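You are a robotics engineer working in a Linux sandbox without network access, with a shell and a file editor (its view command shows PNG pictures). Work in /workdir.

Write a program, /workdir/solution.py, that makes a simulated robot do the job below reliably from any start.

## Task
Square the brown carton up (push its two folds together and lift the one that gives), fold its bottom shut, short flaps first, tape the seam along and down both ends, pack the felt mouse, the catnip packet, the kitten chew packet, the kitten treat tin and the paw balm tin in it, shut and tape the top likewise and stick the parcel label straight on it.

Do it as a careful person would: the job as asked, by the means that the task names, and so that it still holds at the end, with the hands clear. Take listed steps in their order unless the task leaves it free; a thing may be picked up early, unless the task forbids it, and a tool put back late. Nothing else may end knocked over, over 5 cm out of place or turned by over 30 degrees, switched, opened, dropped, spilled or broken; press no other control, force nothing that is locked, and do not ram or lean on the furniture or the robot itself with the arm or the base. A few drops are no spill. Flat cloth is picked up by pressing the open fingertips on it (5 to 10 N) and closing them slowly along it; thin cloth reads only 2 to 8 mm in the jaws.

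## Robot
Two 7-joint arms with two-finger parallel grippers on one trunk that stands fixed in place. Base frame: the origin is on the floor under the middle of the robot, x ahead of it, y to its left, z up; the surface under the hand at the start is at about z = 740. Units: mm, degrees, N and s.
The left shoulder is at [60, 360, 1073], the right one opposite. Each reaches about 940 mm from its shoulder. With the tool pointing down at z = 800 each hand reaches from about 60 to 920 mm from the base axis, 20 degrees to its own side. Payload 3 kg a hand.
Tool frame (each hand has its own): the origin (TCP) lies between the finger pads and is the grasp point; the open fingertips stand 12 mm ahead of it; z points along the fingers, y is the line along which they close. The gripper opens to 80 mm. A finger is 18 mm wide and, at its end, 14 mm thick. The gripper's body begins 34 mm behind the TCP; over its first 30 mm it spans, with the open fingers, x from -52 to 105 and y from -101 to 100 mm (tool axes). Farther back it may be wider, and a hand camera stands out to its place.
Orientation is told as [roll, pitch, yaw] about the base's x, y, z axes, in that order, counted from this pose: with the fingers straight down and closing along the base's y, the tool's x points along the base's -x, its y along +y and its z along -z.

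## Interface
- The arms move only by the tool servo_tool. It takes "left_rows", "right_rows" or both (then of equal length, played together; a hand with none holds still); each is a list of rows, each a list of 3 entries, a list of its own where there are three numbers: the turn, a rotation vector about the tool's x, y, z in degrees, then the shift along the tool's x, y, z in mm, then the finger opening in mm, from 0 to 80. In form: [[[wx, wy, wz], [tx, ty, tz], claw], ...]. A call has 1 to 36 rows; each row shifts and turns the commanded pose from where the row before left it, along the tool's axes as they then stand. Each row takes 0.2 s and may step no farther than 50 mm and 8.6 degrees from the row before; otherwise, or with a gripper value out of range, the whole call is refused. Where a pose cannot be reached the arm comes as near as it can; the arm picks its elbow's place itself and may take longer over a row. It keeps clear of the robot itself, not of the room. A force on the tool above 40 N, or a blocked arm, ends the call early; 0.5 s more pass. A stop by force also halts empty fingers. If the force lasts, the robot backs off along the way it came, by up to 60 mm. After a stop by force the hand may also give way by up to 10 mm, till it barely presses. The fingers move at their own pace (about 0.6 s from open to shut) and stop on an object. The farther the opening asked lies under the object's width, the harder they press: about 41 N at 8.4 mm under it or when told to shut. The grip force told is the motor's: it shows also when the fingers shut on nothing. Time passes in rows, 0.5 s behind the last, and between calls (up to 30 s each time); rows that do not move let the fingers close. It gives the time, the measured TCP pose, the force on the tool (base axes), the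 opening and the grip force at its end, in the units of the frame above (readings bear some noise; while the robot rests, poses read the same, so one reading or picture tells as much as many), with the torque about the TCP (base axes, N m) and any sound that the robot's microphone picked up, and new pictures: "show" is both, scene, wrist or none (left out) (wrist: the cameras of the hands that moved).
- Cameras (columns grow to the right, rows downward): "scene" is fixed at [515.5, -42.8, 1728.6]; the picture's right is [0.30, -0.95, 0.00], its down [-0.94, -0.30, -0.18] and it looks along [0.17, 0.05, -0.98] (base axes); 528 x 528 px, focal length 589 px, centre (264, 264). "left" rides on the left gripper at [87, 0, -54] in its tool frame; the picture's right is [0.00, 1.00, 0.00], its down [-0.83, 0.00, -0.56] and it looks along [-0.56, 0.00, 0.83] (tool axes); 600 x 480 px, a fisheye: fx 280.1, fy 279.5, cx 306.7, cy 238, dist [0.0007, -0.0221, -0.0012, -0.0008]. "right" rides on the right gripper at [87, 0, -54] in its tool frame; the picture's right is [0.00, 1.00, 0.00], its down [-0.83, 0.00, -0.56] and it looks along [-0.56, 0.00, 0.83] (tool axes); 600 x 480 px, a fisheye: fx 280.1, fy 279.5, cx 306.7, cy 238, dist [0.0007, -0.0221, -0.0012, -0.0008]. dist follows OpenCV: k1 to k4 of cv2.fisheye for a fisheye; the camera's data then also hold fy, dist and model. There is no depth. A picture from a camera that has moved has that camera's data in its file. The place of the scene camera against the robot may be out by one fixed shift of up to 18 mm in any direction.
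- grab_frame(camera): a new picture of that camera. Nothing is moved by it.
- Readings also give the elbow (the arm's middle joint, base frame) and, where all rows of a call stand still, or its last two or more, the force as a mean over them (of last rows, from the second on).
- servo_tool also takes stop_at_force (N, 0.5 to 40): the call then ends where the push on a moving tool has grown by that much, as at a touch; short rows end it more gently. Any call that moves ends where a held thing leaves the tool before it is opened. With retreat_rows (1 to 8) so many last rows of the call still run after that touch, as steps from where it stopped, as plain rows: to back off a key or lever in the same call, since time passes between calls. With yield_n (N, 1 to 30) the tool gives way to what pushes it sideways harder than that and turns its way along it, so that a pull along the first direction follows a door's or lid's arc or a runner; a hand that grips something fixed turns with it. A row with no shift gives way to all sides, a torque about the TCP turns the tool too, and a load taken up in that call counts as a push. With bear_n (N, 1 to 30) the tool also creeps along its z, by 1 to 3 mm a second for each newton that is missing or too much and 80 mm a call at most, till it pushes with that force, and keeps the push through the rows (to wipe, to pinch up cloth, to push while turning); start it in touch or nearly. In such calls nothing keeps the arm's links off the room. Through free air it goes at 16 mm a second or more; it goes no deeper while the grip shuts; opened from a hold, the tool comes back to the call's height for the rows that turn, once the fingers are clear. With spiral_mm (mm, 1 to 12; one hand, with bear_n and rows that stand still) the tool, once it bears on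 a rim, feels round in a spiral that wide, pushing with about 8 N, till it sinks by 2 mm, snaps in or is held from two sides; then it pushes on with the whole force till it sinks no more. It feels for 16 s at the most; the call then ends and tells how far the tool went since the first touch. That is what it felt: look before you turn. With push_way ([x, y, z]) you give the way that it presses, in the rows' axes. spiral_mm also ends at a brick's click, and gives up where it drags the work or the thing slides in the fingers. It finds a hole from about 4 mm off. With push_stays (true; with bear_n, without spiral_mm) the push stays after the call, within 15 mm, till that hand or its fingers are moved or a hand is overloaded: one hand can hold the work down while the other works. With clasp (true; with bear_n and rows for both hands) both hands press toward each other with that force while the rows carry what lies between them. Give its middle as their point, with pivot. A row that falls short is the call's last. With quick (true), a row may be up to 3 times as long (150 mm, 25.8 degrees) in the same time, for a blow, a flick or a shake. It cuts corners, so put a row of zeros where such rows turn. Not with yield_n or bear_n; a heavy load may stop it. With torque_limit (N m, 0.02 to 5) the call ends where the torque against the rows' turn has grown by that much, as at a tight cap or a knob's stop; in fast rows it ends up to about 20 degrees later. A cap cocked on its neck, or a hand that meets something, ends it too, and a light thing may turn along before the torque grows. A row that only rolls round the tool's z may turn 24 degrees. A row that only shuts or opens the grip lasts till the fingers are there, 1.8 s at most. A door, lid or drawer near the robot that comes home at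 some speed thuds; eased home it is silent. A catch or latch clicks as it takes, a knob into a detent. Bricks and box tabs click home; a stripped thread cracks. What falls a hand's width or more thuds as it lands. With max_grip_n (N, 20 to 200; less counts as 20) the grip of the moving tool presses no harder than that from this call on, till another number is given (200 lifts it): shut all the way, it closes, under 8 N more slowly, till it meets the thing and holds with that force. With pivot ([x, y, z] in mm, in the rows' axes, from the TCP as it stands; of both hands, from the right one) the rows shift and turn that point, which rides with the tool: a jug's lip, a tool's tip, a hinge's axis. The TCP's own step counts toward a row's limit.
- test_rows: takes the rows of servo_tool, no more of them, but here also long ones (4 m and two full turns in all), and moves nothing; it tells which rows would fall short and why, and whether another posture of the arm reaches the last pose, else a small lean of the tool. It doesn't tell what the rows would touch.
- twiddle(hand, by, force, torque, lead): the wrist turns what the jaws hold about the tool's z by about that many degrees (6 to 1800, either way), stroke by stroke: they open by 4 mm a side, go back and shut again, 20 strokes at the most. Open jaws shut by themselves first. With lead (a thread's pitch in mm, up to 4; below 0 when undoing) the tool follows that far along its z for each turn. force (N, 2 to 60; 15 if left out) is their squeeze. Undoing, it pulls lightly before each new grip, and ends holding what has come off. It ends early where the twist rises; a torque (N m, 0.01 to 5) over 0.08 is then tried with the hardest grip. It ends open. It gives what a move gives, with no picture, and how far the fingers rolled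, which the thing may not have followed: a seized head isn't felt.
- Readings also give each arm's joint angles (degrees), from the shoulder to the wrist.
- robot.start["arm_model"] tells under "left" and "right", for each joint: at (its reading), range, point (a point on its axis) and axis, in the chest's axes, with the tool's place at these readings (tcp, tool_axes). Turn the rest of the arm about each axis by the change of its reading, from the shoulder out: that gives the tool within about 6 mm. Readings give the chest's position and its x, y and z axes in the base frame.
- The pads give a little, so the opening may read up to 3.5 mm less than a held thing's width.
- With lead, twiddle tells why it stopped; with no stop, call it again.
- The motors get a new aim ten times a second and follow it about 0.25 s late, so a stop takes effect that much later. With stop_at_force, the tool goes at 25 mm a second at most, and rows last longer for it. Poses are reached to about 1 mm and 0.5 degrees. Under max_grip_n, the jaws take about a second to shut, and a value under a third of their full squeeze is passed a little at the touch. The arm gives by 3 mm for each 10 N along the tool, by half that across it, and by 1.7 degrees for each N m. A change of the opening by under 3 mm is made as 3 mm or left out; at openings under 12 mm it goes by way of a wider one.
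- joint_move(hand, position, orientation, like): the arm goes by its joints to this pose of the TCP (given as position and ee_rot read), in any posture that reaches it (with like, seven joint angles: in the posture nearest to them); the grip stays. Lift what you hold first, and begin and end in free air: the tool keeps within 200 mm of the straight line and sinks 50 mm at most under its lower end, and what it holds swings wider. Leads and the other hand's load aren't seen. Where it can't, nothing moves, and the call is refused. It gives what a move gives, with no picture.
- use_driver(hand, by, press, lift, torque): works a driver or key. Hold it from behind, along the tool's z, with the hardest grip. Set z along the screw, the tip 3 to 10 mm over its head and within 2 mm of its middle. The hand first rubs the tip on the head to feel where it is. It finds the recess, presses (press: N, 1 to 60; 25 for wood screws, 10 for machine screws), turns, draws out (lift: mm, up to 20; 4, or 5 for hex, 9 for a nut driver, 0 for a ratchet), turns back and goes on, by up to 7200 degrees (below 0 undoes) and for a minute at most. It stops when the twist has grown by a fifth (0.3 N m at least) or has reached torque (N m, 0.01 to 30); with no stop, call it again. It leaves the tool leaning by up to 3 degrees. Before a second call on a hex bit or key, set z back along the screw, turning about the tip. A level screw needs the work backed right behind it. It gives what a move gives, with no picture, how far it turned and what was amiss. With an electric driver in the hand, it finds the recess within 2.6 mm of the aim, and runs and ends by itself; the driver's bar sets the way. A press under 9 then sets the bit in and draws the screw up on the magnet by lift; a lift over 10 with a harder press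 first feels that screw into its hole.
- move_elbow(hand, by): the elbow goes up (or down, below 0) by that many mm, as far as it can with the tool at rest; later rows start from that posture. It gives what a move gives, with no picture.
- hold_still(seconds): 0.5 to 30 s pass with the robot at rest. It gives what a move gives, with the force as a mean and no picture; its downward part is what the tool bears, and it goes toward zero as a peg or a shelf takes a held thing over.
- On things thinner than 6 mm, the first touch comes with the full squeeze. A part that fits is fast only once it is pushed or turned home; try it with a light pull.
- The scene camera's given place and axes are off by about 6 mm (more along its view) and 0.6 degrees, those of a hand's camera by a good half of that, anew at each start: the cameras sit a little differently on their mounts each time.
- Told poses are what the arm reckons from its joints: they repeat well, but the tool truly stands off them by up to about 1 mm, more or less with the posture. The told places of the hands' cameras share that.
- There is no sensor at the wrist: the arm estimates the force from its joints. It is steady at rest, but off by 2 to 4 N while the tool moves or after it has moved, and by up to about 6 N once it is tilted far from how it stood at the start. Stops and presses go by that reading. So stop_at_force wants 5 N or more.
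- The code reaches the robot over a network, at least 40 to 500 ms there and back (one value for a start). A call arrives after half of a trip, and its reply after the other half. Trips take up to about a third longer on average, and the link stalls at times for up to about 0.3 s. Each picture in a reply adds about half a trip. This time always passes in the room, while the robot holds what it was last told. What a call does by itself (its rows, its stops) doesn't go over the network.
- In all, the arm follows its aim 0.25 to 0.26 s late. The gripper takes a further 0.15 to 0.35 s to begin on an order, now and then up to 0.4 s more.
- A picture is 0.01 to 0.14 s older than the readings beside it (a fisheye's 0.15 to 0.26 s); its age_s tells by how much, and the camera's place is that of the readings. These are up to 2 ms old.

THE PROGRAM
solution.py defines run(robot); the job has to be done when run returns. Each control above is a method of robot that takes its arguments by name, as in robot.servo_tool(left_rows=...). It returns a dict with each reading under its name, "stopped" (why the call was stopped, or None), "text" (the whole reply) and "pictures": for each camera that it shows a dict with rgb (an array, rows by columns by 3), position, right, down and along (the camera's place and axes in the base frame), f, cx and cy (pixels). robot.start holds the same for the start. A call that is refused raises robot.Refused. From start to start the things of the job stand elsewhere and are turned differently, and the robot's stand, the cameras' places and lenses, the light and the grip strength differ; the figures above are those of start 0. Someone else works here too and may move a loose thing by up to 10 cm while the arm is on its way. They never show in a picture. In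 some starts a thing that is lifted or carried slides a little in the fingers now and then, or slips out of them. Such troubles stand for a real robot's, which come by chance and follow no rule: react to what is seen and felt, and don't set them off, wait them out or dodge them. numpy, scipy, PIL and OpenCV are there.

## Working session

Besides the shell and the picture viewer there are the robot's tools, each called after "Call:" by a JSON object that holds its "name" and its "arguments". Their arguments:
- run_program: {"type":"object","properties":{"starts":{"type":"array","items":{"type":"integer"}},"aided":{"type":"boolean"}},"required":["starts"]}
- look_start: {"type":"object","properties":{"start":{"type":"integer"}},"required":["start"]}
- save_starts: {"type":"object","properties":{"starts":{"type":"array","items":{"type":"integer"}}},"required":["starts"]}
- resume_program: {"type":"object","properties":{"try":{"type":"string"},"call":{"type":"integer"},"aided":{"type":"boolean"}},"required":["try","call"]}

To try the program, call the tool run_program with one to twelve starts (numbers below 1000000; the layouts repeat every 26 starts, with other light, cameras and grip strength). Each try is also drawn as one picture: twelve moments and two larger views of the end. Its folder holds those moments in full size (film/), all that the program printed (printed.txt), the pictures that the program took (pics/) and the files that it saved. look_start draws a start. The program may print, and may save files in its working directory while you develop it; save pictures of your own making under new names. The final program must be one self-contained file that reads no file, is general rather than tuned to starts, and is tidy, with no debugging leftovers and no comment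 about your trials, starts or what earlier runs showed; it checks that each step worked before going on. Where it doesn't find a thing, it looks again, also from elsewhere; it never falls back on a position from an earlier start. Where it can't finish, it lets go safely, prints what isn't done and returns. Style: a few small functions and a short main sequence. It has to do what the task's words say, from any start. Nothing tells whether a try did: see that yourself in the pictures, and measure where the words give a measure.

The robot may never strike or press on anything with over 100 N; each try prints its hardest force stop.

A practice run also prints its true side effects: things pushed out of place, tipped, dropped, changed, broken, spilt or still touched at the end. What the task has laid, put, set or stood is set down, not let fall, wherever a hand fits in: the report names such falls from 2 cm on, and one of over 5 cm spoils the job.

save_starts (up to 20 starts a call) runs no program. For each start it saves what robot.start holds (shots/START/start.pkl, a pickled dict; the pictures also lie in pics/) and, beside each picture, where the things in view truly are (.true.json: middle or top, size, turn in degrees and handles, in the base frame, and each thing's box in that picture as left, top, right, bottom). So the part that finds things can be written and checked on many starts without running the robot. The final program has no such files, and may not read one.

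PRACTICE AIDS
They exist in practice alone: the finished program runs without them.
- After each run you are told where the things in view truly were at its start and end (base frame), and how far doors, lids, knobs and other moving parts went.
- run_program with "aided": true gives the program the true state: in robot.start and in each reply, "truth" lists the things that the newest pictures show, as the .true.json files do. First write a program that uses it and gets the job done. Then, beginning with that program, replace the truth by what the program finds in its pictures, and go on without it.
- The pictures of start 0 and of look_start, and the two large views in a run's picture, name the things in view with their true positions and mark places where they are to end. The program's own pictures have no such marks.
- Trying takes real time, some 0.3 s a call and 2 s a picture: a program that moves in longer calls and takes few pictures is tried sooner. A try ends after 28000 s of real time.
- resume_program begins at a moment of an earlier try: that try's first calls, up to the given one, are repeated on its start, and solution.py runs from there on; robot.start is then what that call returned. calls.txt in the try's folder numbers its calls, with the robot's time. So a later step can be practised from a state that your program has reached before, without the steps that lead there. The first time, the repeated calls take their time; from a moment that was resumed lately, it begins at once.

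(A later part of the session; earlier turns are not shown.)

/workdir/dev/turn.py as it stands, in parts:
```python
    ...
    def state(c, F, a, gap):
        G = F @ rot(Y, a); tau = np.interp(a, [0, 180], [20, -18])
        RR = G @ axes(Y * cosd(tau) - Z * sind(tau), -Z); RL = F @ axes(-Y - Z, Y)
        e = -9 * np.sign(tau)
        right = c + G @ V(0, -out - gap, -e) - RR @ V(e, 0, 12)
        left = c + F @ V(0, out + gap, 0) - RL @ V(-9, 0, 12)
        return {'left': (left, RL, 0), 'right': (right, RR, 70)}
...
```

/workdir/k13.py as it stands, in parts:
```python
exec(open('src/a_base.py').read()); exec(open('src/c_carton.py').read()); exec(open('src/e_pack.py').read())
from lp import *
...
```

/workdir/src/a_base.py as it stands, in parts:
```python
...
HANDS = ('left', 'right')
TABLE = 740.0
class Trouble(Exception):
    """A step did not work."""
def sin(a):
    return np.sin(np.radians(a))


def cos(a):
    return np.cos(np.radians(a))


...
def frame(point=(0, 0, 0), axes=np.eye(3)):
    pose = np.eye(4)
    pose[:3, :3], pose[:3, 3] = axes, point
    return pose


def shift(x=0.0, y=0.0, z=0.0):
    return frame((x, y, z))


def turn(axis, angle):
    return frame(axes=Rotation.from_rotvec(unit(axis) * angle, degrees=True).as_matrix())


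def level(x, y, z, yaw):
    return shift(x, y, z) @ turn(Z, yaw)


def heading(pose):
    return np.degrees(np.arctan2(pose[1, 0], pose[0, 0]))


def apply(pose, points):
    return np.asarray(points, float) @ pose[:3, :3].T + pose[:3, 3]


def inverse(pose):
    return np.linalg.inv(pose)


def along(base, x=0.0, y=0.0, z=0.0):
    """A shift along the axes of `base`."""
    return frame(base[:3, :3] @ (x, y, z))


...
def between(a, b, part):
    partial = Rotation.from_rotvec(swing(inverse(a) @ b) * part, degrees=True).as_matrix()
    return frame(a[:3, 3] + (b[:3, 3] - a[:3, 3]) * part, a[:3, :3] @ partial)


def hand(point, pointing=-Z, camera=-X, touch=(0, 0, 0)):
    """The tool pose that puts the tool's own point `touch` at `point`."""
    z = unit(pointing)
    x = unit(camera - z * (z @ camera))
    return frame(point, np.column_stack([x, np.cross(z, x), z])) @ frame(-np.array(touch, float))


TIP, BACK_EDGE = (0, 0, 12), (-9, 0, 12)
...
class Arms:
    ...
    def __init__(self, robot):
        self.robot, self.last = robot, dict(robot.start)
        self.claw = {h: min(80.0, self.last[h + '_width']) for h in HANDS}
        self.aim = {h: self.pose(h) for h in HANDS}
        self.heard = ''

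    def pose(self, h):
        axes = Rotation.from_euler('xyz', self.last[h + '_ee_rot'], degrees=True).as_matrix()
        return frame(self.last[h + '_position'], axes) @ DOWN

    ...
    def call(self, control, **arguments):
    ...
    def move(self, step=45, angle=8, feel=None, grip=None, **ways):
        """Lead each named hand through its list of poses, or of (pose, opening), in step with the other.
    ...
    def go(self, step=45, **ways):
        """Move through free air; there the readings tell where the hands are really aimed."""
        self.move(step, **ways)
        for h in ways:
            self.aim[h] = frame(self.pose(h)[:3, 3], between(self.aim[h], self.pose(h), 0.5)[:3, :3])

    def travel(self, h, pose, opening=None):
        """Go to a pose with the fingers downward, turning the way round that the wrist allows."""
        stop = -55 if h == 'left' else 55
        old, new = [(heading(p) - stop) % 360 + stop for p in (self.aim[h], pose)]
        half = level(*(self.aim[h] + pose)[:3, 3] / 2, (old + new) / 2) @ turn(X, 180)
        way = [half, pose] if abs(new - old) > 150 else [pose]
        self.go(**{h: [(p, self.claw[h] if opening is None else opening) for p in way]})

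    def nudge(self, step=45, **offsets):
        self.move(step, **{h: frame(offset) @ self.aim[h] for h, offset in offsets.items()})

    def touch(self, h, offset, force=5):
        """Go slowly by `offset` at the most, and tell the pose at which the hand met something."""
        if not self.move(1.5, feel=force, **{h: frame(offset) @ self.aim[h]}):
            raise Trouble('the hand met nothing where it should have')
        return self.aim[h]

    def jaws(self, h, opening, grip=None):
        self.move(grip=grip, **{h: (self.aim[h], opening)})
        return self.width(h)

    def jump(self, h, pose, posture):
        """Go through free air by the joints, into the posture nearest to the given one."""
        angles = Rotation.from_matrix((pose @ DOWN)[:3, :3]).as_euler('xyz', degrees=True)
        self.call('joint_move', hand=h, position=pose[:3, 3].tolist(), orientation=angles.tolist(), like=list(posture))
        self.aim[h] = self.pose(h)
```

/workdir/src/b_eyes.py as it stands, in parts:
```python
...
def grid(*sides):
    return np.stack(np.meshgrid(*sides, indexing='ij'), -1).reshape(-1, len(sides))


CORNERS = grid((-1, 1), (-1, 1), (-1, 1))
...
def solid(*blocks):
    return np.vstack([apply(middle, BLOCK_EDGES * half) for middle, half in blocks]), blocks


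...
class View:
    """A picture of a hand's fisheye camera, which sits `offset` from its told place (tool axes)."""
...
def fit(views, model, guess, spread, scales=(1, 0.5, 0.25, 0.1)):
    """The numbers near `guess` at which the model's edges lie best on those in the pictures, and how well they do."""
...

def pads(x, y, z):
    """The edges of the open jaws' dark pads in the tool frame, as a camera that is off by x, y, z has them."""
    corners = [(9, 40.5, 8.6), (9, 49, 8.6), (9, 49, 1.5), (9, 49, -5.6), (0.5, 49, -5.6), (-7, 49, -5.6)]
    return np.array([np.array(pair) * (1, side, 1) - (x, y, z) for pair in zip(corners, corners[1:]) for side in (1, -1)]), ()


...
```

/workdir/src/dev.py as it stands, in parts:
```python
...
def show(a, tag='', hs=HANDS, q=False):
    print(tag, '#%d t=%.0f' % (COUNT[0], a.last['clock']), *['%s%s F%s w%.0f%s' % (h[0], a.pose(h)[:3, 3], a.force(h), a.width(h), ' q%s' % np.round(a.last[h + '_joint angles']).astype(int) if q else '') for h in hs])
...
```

View /workdir/v/a.png

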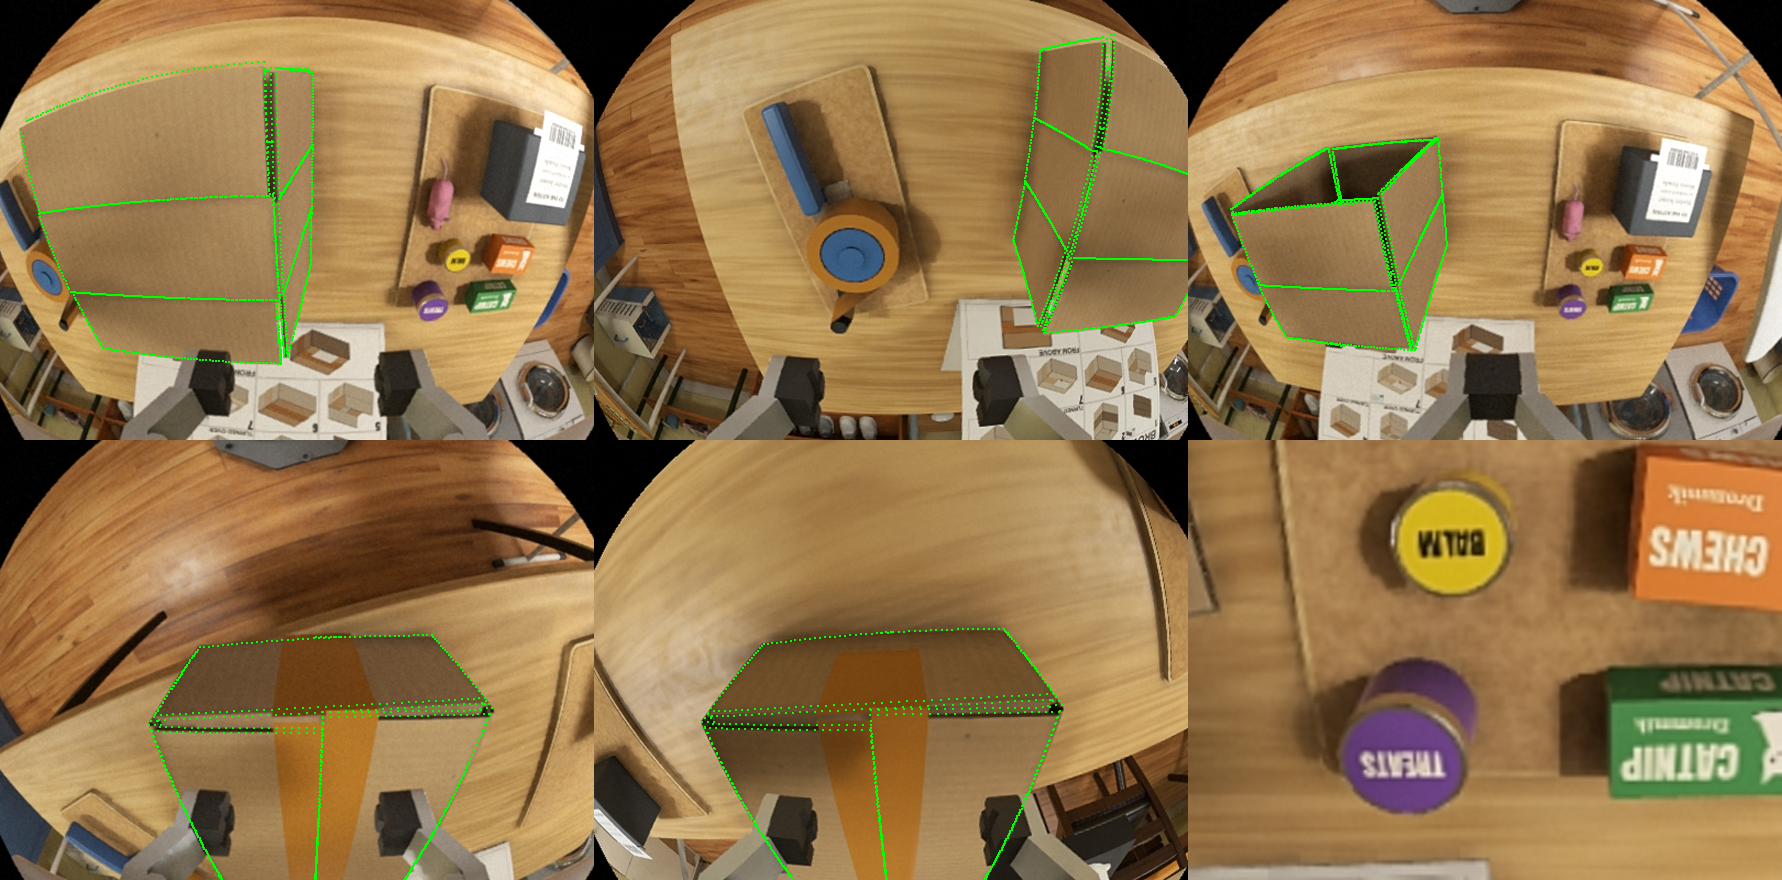

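```bash
cd /workdir && mkdir -p old && cp -r src old/src_069 && python3 - <<'EOF'
s=open('src/b_eyes.py').read()
a=s.index('def pads(')
s=s[:a]+'''def best_fit(views, model, guesses, spread):
    rough = max((fit(views, model, guess, spread, (1, 0.4)) for guess in guesses), key=lambda found: found[1])
    return fit(views, model, rough[0], np.array(spread) / 3)


def around(guess, offsets):
    return guess + np.pad(offsets, ((0, 0), (0, len(guess) - 3)))


def locate(views, model, guess, spread, sure):
    """Fit a model whose first numbers are x, y and yaw; unless it surely is near the guess, search all round."""
    found = best_fit(views, model, around(guess, np.vstack([CORNERS[[0, 3, 5, 6]], [0, 0, 0]]) * spread[:3]), spread)
    if found[1] < sure:
        steps = range(-90, 91, 45)
        wide = best_fit(views, model, around(guess, grid(steps, steps, (-16, 0, 16))), (20, 20, 7, *spread[3:]))
        print('   wide search', found, wide)  # DEV
        found = max(found, wide, key=lambda found: found[1])
    QUALITY[0] = found[1]  # DEV
    return found[0] if found[1] > 0.65 * sure else None


def look(arms, h):
    return View(arms.call('grab_frame', camera=h)['pictures'][h], arms.pose(h), arms.camera_offset[h])


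def find(arms, name, finder, free, busy=()):
    """What `finder` makes of the hands' views; if it finds nothing, the free hands look again from elsewhere."""
    home = {h: arms.aim[h] for h in free}
    for offset in ((0, 0, 0), (-30, 0, 40), (30, 0, 70)):
        if any(offset):
            arms.go(**{h: frame(offset) @ home[h] for h in free})
        found = finder([look(arms, h) for h in free + busy])
        report(arms, name, found)  # DEV
        if found is not None:
            if any(offset):
                arms.go(**home)
            return found
    raise Trouble('the %s cannot be found' % name)


def home_in(thing, hover, see):
    """Hover at a thing until a look from there finds it unmoved."""
    for _ in range(4):
        hover(thing)
        before, thing = thing, see(thing)
        if np.linalg.norm((thing - before)[:3, 3]) < 12:
            return thing
    raise Trouble('a thing does not stay where it is')


def calibrate(arms, h):
    """Tell where a camera really sits from where it sees the dark pads of its open jaws."""
    corners = [(9, 40.5, 8.6), (9, 49, 8.6), (9, 49, 1.5), (9, 49, -5.6), (0.5, 49, -5.6), (-7, 49, -5.6)]
    edges = np.array([np.array(pair) * (1, side, 1) for pair in zip(corners, corners[1:]) for side in (1, -1)])
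    picture = arms.call('grab_frame', camera=h)['pictures'][h]
    return best_fit([View(picture, arms.pose(h))], lambda *offset: (apply(arms.pose(h), edges - offset), ()), 4 * CORNERS, (4, 4, 4))


'''
open('src/b_eyes.py','w').write(s)
s=open('src/a_base.py').read()
s=s.replace("        self.heard = ''\n","        self.camera_offset = {h: np.zeros(3) for h in HANDS}\n        self.heard = ''\n")
open('src/a_base.py','w').write(s)
EOF
cat > src/c_carton.py <<'EOF'
# The carton. A standing carton's frame lies in the middle of its upper opening, level with the long flaps' creases.
# Its flaps come in the order near, far, right, left, and their angles count inward.
CARD, FLAP, HALF_L, HALF_W, DEEP = 3.6, 86.5, 111.8, 86.8, 91.0
RIM_BOTTOM_UP, RIM_UPRIGHT = 916.5, 832.5
OPEN, SHUT = (0, 0, 0, -30), (90, 90, 90, 90)
PLACE = level(576, -115, 0, -18)
POSTURE = {'right down': (-20, 20, 15, 115, -5, 45, -10), 'left ahead': (78, 38, -23, 113, -111, 64, 68),
           'right across': (-3, 22, 17, 114, 80, 75, 54), 'left clasp': (10, 40, 5, 110, 85, 85, -143),
           'right clasp': (0, 25, 0, 145, 100, 75, -165), 'left upright': (70, 30, -12, 125, -115, 75, -12),
           'left label': (-60, 25, 65, 150, -135, 27, 25)}
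Carton = namedtuple('Carton', 'frame skew flaps')


def left_wall(skew):
    return shift(85 * sin(skew), 85 * cos(skew))


def carton_model(box, skew, upper=(0, 0, 0, 0), lower=0):
    walls = (shift(-110) @ turn(Z, -90 - skew), shift(110) @ turn(Z, 90 - skew), inverse(left_wall(skew)), left_wall(skew) @ turn(Z, 180))
    blocks = []
    for wall, half, high, angle in zip(walls, (85, 85, 110, 110), (41.5, 41.5, 45.5, 45.5), upper):
        middle = box @ wall @ shift(0, -CARD / 2, -DEEP / 2)
        blocks.append((middle, (half, CARD / 2, high)))
        for end, bend in ((1, angle), (-1, 180 - lower)):
            blocks.append((middle @ shift(z=end * high) @ turn(X, -bend) @ shift(z=FLAP / 2), (half - 2.5, CARD / 2, FLAP / 2)))
    return solid(*blocks)


def on_long_wall(x, y, yaw, skew):
    """The frame of the carton that lies on a long wall, whose middle is at x, y."""
    return level(x, y, TABLE + CARD, yaw) @ frame(axes=np.column_stack([-Y, Z, -X])) @ left_wall(skew) @ shift(z=DEEP / 2)


def on_end_wall(x, y, yaw, skew):
    return level(x, y, TABLE + 110 + CARD, yaw) @ turn(Y, -90) @ turn(Z, skew)


def tube_model(x, y, yaw, skew):
    return carton_model(on_long_wall(x, y, yaw, skew), skew)


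def left_flap_tip(box, skew, yaw):
    return level(*apply(box @ left_wall(skew), (0, CARD / 2, FLAP)), yaw)


def spot(pose):
    return (*pose[:2, 3], heading(pose))


def see_flat(arms, near=None):
    """The frame of the flat carton's lower long wall."""
    def finder(views):
        if near is not None:
            return locate(views, tube_model, (*spot(near), 88), (6, 6, 2, 0.5), 0.15)
        found, quality = best_fit(views, tube_model, around((0, 0, 0, 88), grid(range(590, 800, 50), range(-130, 100, 50), (-20, -2, 16, 34))), (22, 22, 7, 0.5))
        QUALITY[0] = quality  # DEV
        return found if quality > 0.12 else None

    x, y, yaw, _ = find(arms, 'flat carton', finder, HANDS)
    return level(x, y, TABLE, yaw)


def see_box(arms, box, flaps, free, busy=(), skew=None):
    """The standing carton, which is thought to be near `box`."""
    upright = box[2, 3] < RIM_BOTTOM_UP - 1

    def model(x, y, yaw, skew, *flaps):
        return carton_model(level(x, y, box[2, 3], yaw), skew, flaps, 90 * upright)

    guess = (*spot(box), (-2 if upright else 2) if skew is None else skew, *flaps)
    spread = (8, 8, 3, 1.5 if skew is None else 4) + (2 if flaps is SHUT else 7,) * 4
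    found = find(arms, 'carton', lambda views: locate(views, model, guess, spread, 0.13), free, busy)
    return Carton(level(*found[:2], box[2, 3], found[2]), found[3], found[4:])


def make_room(arms, wall, gun, label):
    """Draw the flat carton aside if a fold lies too near the tape gun's board or the goods' board for the fingers."""
    left = -152 - apply(inverse(label) @ wall, grid((-39, 39), (110,), (0,)))[:, 1].max()
    right = apply(inverse(gun) @ wall, grid((-39, 39), (-280,), (0,)))[:, 1].min() - 131
    aside = np.sign(left - right) * min(abs(left - right) / 2, 32 - min(left, right))
    print('   room', left, right, aside)  # DEV
    if min(left, right) > 24 or abs(aside) < 4:
        return wall
    press = wall @ hand((0, -60, 2 * CARD), -Z, Y, TIP)
    arms.go(right=hand((680, -330, 1020), -Z, -Y))
    arms.go(left=[(shift(z=z) @ press, 50) for z in (120, 12)])
    arms.touch('left', -25 * Z)
    arms.nudge(3, left=aside * Y)
    arms.nudge(left=150 * Z)
    arms.go(left=hand((680, 130, 1020), -Z, Y))
    return shift(y=aside) @ wall


def fold_fingers(wall, left, right, squeeze, lean_left, lean_right):
    """The hands at the two folds, which have risen by the angles `left` and `right` about the crease between them."""
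    crease, poses = wall @ shift(0, -110, CARD), {}
    for h, side, length, rise, lean in (('left', 1, 220, left, lean_left), ('right', -1, 170, right, lean_right)):
        fold = length * (side * Y * cos(rise) + Z * sin(rise)) - side * squeeze * Y
        poses[h] = crease @ hand(fold, -Z * cos(lean) - side * Y * sin(lean), side * Y, (-9 - CARD * sin(max(left, right)), 0, 9.6))
    return poses


def square_up(arms, wall):
    """Push the two folds together, lift the one that gives and bend the creases past square, as they spring back."""
    def hover(wall):
        arms.go(**{h: (shift(z=130) @ pose, 50) for h, pose in fold_fingers(wall, 0, 0, -8, -15, -15).items()})

    def follow(*keys):
        """Each key holds its rows, how far the carton has been drawn to its place, and the numbers for the fingers."""
        states = np.vstack([np.linspace(a[1:], b[1:], b[0] + 1)[1:] for a, b in zip(keys, keys[1:])])
        poses = [fold_fingers(between(wall, goal, state[0]), *state[1:]) for state in states]
        arms.move(**{h: [pose[h] for pose in poses] for h in HANDS})

    wall, goal = home_in(wall, hover, lambda near: see_flat(arms, near)), level(660, -105, TABLE, 0)
    arms.go(25, **{h: shift(z=22) @ pose for h, pose in fold_fingers(wall, 0, 0, -10, -15, -15).items()})
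    arms.move(3, **fold_fingers(wall, 0, 0, -6, -15, -15))
    show(arms, 'at folds')  # DEV
    follow((0, 0, 0, 0, -6, -15, -15), (9, 0, 0, 0, 11, -15, -15), (2, 0, 0, 0, 11, -15, -15), (12, 0, 0, 4, 12, -15, -10),
           (8, 0, 0, 10, 10, -15, -3), (8, 0, 0, 20, 6, -15, 0), (8, 0.4, 2, 35, 4, -5, 0), (10, 1, 2, 50, 2, 5, 0),
           (10, 1, 25, 60, 1, 15, 5), (12, 1, 58, 62, 1, 18, 15), (8, 1, 66, 72, 1, 28, 24), (3, 1, 66, 72, 1, 28, 24),
           (8, 1, 58, 62, 0, 18, 15), (8, 1, 32, 74, 0, 30, 15), (8, 1, 7, 88, 0, 38, 15))
    arms.nudge(2, left=12 * Y, right=2 * Z - 3 * Y)
    arms.nudge(left=20 * Y + 120 * Z)
    arms.nudge(4, right=5 * Z - 40 * Y)
    arms.nudge(right=120 * Z - 100 * Y)
    arms.go(left=(hand((600, 40, 1060)), 80), right=(hand((640, -340, 1060)), 80))
    tube = find(arms, 'squared carton', lambda views: locate(views, tube_model, (*spot(goal), 9), (10, 10, 3, 7), 0.14), HANDS)
    if tube[3] > 30:
        raise Trouble('the carton does not stay square')
    return left_flap_tip(on_long_wall(*tube), tube[3], tube[2]), tube[3]


def pinch_flap(arms, grip, posture, approach, squeeze):
    arms.jump('left', frame(approach) @ grip, POSTURE[posture])
    arms.go(left=[(shift(-75, 0, approach[2] / 3) @ grip, 70), shift(-60) @ grip])
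    arms.move(15, left=grip)
    if not 1 < arms.jaws('left', 0, grip=squeeze) < 7:
        raise Trouble('the flap is not in the fingers')


def stand_on_end(arms, grip, rim, camera, skew):
    """Tip the carton up by the pinched flap and set it down at its place."""
    way = []
    for part in np.linspace(0, 1, 16)[1:]:
        height = TABLE + (rim + 63.5 - TABLE) * sin(90 * part) + (grip[2, 3] - TABLE) * cos(90 * part) + min(130 * part, 25)
        way.append(shift(*grip[:2, 3] + part * ((650, -40) - grip[:2, 3]), height) @ turn(Y, 90 * part) @ frame(axes=grip[:3, :3]))
    arms.move(left=way)
    show(arms, 'up', q=True)  # DEV
    goal = PLACE @ turn(Z, 0.4 * (skew - np.clip(skew, -2.3, 2.3))) @ shift(z=rim)
    held = goal @ left_wall(skew) @ hand((0, CARD / 2, 72), -Z, camera)
    arms.move(angle=7, left=shift(z=28) @ held, right=(goal @ hand((30, -240, 200), -Z, -Y), 0))
    for _ in range(3):
        arms.move(10, left=held)
        arms.touch('left', -25 * Z)
        carton = see_box(arms, goal, (0, 0, 0, 0), ('right',), ('left',), skew)
        error = goal @ inverse(carton.frame)
        if np.linalg.norm((goal - carton.frame)[:2, 3]) < 6 and abs(heading(error)) < 1.5:
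            break
        arms.nudge(5, left=14 * Z)
        held = error @ arms.aim['left']
    return carton


def splay_flap(arms, carton):
    """Bend the pinched left flap outward, while the right hand holds the carton down."""
    crease = carton.frame @ left_wall(carton.skew) @ shift(y=CARD / 2)
    steady = carton.frame @ inverse(left_wall(carton.skew)) @ hand((25, -CARD / 2, FLAP), -Z, -Y, TIP)
    pinched = inverse(crease) @ arms.aim['left']
    arms.go(right=[shift(z=z) @ steady for z in (70, 10)])
    arms.touch('right', -20 * Z)
    arms.nudge(2, right=-2 * Z)
    show(arms, 'down %s' % pinched[:3, 3])  # DEV
    arms.move(left=[crease @ turn(X, -bend) @ pinched for bend in (*np.linspace(0, 65, 13), 65, *np.linspace(65, 35, 5))])
    arms.jaws('left', 30)
    arms.move(left=arms.aim['left'] @ shift(z=-70))
    arms.go(right=[shift(z=50) @ steady, crease @ hand((15, -420, 190), -Z, -Y)])


def stand_bottom_up(arms, tip, skew):
    """Take the lying carton by its upper flap, whose edge has the frame `tip`, and stand it on its top flaps."""
    grip = tip @ hand((25, 0, 0), X, Y)
    pinch_flap(arms, grip, 'left ahead', (-50, 60, 110), 40)
    carton = stand_on_end(arms, grip, RIM_BOTTOM_UP, -X, skew + 1)
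    splay_flap(arms, carton)
    return carton


def lay_on_end_wall(arms, box):
    """Clasp the bottom-up carton between the hands and lay it on its far wall, with its opening toward the robot."""
    start = box @ shift(-62, 0, -18.5)

    def clasp(part, gap=0.0, rise=0.0):
        angle = 90 * part
        height = TABLE + 175.6 * sin(angle) + 158 * cos(angle) + min(150 * part, 12, 150 - 150 * part) + rise
        middle = level(*(start[:2, 3] + part * ((715, -120) - start[:2, 3])), height, heading(start) * (1 - part)) @ turn(Y, angle)
        return {h: middle @ hand(side * (HALF_W + CARD / 2 + gap) * Y, -side * Y, -Z, TIP) for h, side in zip(HANDS, (1, -1))}

    def model(x, y, yaw, skew):
        return carton_model(on_end_wall(x, y, yaw, skew), skew, lower=90)

    arms.travel('left', box @ hand((0, 250, 170), -Z, Y))
    arms.travel('right', box @ hand((100, -200, 170), -Z, -Y))
    for h, opening in zip(HANDS, (0, 50)):
        arms.jump(h, clasp(0, 60, 170)[h], POSTURE[h + ' clasp'])
        arms.go(**{h: (clasp(0, 40, 60)[h], opening)})
    arms.go(**clasp(0, 12))
    arms.move(3, **clasp(0, -5))
    show(arms, 'clasp')  # DEV
    poses = [clasp(0, -5, 4)] + [clasp(part, -5, 4) for part in np.linspace(0, 1, 21)[1:]]
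    arms.move(15, **{h: [pose[h] for pose in poses] for h in HANDS})
    arms.move(2, **clasp(1, -5, -2))
    show(arms, 'down')  # DEV
    arms.move(3, **clasp(1, 10, -2))
    arms.go(**{h: [clasp(1, 50, 20)[h], clasp(1, 70, 200)[h]] for h in HANDS})
    arms.jump('right', hand((680, -400, 1100)), POSTURE['right down'])
    arms.go(left=hand((560, 50, 1120)))
    lying = find(arms, 'lying carton', lambda views: locate(views, model, (643, -119, 0, -2), (10, 8, 3, 1.5), 0.16), ('left',))
    return left_flap_tip(on_end_wall(*lying), lying[3], lying[2])


def stand_upright(arms, tip):
    """Take the lying carton by its left flap, whose edge has the frame `tip`, and stand it on its bottom."""
    grip = tip @ hand((25, 0, 0), X, Z)
    pinch_flap(arms, grip, 'left upright', (-90, 40, 170), 200)
    carton = stand_on_end(arms, grip, RIM_UPRIGHT, X, -2.3)
    splay_flap(arms, carton)
    return carton


def flap_edge(crease, inward, angle, reach=FLAP):
    """A point on the outer face of a flap that is folded in by `angle`."""
    return crease + reach * (Z * cos(angle) + inward * sin(angle)) + CARD / 2 * (Z * sin(angle) - inward * cos(angle))


def press_and_roll(last):
    """Pairs of flap angle and depth of pressing: the pads bear on the flap's edge and take it over by friction."""
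    angles = [a for a in (3, 6, 10, 15, 21, 28, 35, 45, 55, 65, 75, 85, 95, 104, 112) if a <= last]
    return [(0, depth) for depth in (-20, -8, -2, 1, 3, 5)] + [(a, np.interp(a, (0, 14, 30, 50), (5, 4.5, 2, 0.5))) for a in angles]


def fold_short_flap(arms, h, box):
    """The left hand takes the near flap, the right hand the far one."""
    end, camera = (-1, Y) if h == 'left' else (1, Y * cos(32) - X * sin(32))

    def fingers(angle, depth):
        point = flap_edge(end * HALF_L * X - 4 * Z, -end * X, angle, FLAP - depth) + 3 * end * X
        return box @ hand(point + Z * 15 * np.tan(np.radians(max(0, angle - 90))), -Z, camera, TIP)

    arms.go(**{h: (fingers(0, -35), 0)})
    arms.move(**{h: [fingers(*key) for key in press_and_roll(112)] + [fingers(112, 0.5)] * 2
                 + [fingers(angle, 0) for angle in (95, 78, 62)] + [shift(z=z) @ fingers(55, 0) for z in (5, 40, 75)]})


def shut_flaps(arms, carton):
    """Fold the short flaps in, then the long ones; the left hand ends holding the seam down."""
    def on_edge(angle, depth):
        dip = max(0, angle - 35)
        point = flap_edge(45 * X - HALF_W * Y, Y, angle, FLAP - depth)
        return box @ hand(point, Y * cos(dip) - Z * sin(dip), Z, (-9, 0, 0))

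    def on_face(angle):
        return box @ hand(flap_edge(90 * X - HALF_W * Y, Y, angle, 55), Y * sin(35) - Z * cos(35), Z, BACK_EDGE)

    def astride(angle):
        crease = HALF_W * Y - 82 * X
        point = flap_edge(crease, -Y, angle, 62) if angle > 0 else crease + 62 * Z + (CARD / 2 - FLAP * sin(angle)) * Y
        return box @ hand(point - 25 * Y, -Z, -X, TIP)

    arms.travel('left', carton.frame @ hand((-30, 10, 160), -Z, Y), 0)
    box = see_box(arms, carton.frame, OPEN, ('left',), skew=carton.skew).frame
    fold_short_flap(arms, 'left', box)
    arms.go(left=box @ hand((-60, 300, 180), -Z, Y))
    arms.travel('right', box @ hand((30, 0, 160), -Z, Y * cos(32) - X * sin(32)), 0)
    box = see_box(arms, box, (55, 0, 0, -30), ('right',)).frame
    fold_short_flap(arms, 'right', box)
    arms.go(right=box @ hand((45, -200, 200)))
    arms.jump('right', box @ hand((45, -230, 160), Y, Z), POSTURE['right across'])
    arms.go(left=(box @ hand((0, 14, 150), -Z, Y), 80))
    box, _, flaps = see_box(arms, box, (55, 55, 0, -30), ('left',))
    if min(flaps[:2]) < 40:
        raise Trouble('a short flap does not stay folded')
    hold = box @ hand((0, 14, -4.2), -Z, Y, TIP)
    arms.go(left=(shift(z=80) @ hold, 80), right=(on_edge(0, -40), 0))
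    arms.move(left=[(shift(z=z) @ hold, np.interp(z, (0, 12, 40), (62, 64, 80))) for z in np.linspace(72, 0, 10)])
    arms.move(right=[on_edge(*key) for key in press_and_roll(35)])
    arms.move(left=[hold @ shift(out, 0, -up) for up, out in ((10, 0), (25, 3), (45, 8), (70, 15), (100, 25), (130, 40))])
    arms.move(left=box @ hand((-75, 100, 170)), right=[on_edge(48, 0.5)])
    arms.move(right=[on_edge(angle, 0.5) for angle in (56, 64, 72, 80, 80, 80)]
              + [on_edge(angle, -1) for angle in (72, 64, 56, 48, 40)] + [on_edge(30, -12), on_edge(15, -20)])
    box = see_box(arms, box, (87, 84, 38, -30), ('left',)).frame
    arms.move(right=[along(box, 0, -25, 25) @ on_face(35)] + [on_face(a) for a in (25, 35, 45, 55, 65, 75, 83, 88, 91, 94)])
    box = see_box(arms, box, (90, 90, 89, -30), ('left',)).frame
    arms.go(left=(shift(z=45) @ astride(-45), 50))
    arms.move(15, left=[astride(angle) for angle in np.linspace(-45, 90, 19)])
    arms.nudge(2, left=-4 * Z)
    show(arms, 'shut')  # DEV
    arms.move(right=[along(box, 0, -out, up) @ on_face(94) for out, up in ((20, 40), (150, 140))])
    arms.go(right=box @ hand((170, -30, 120)))
    return see_box(arms, box, SHUT, ('right',), ('left',)).frame


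def slide_to_place(arms, box):
    """The hand that holds the seam down draws the carton along, and turns it by taking its near end aside."""
    for _ in range(3):
        ahead, askew = (inverse(box) @ PLACE)[0, 3], heading(PLACE) - heading(box)
        if abs(ahead) < 6 and abs(askew) < 1.5:
            break
        goal = box @ shift(120) @ turn(Z, askew) @ shift(ahead - 120)
        arms.move(4, 0.7, left=goal @ inverse(box) @ arms.aim['left'])
        box = see_box(arms, goal, SHUT, ('right',), ('left',)).frame
    return box


EOF
```

```text
(no output)
```

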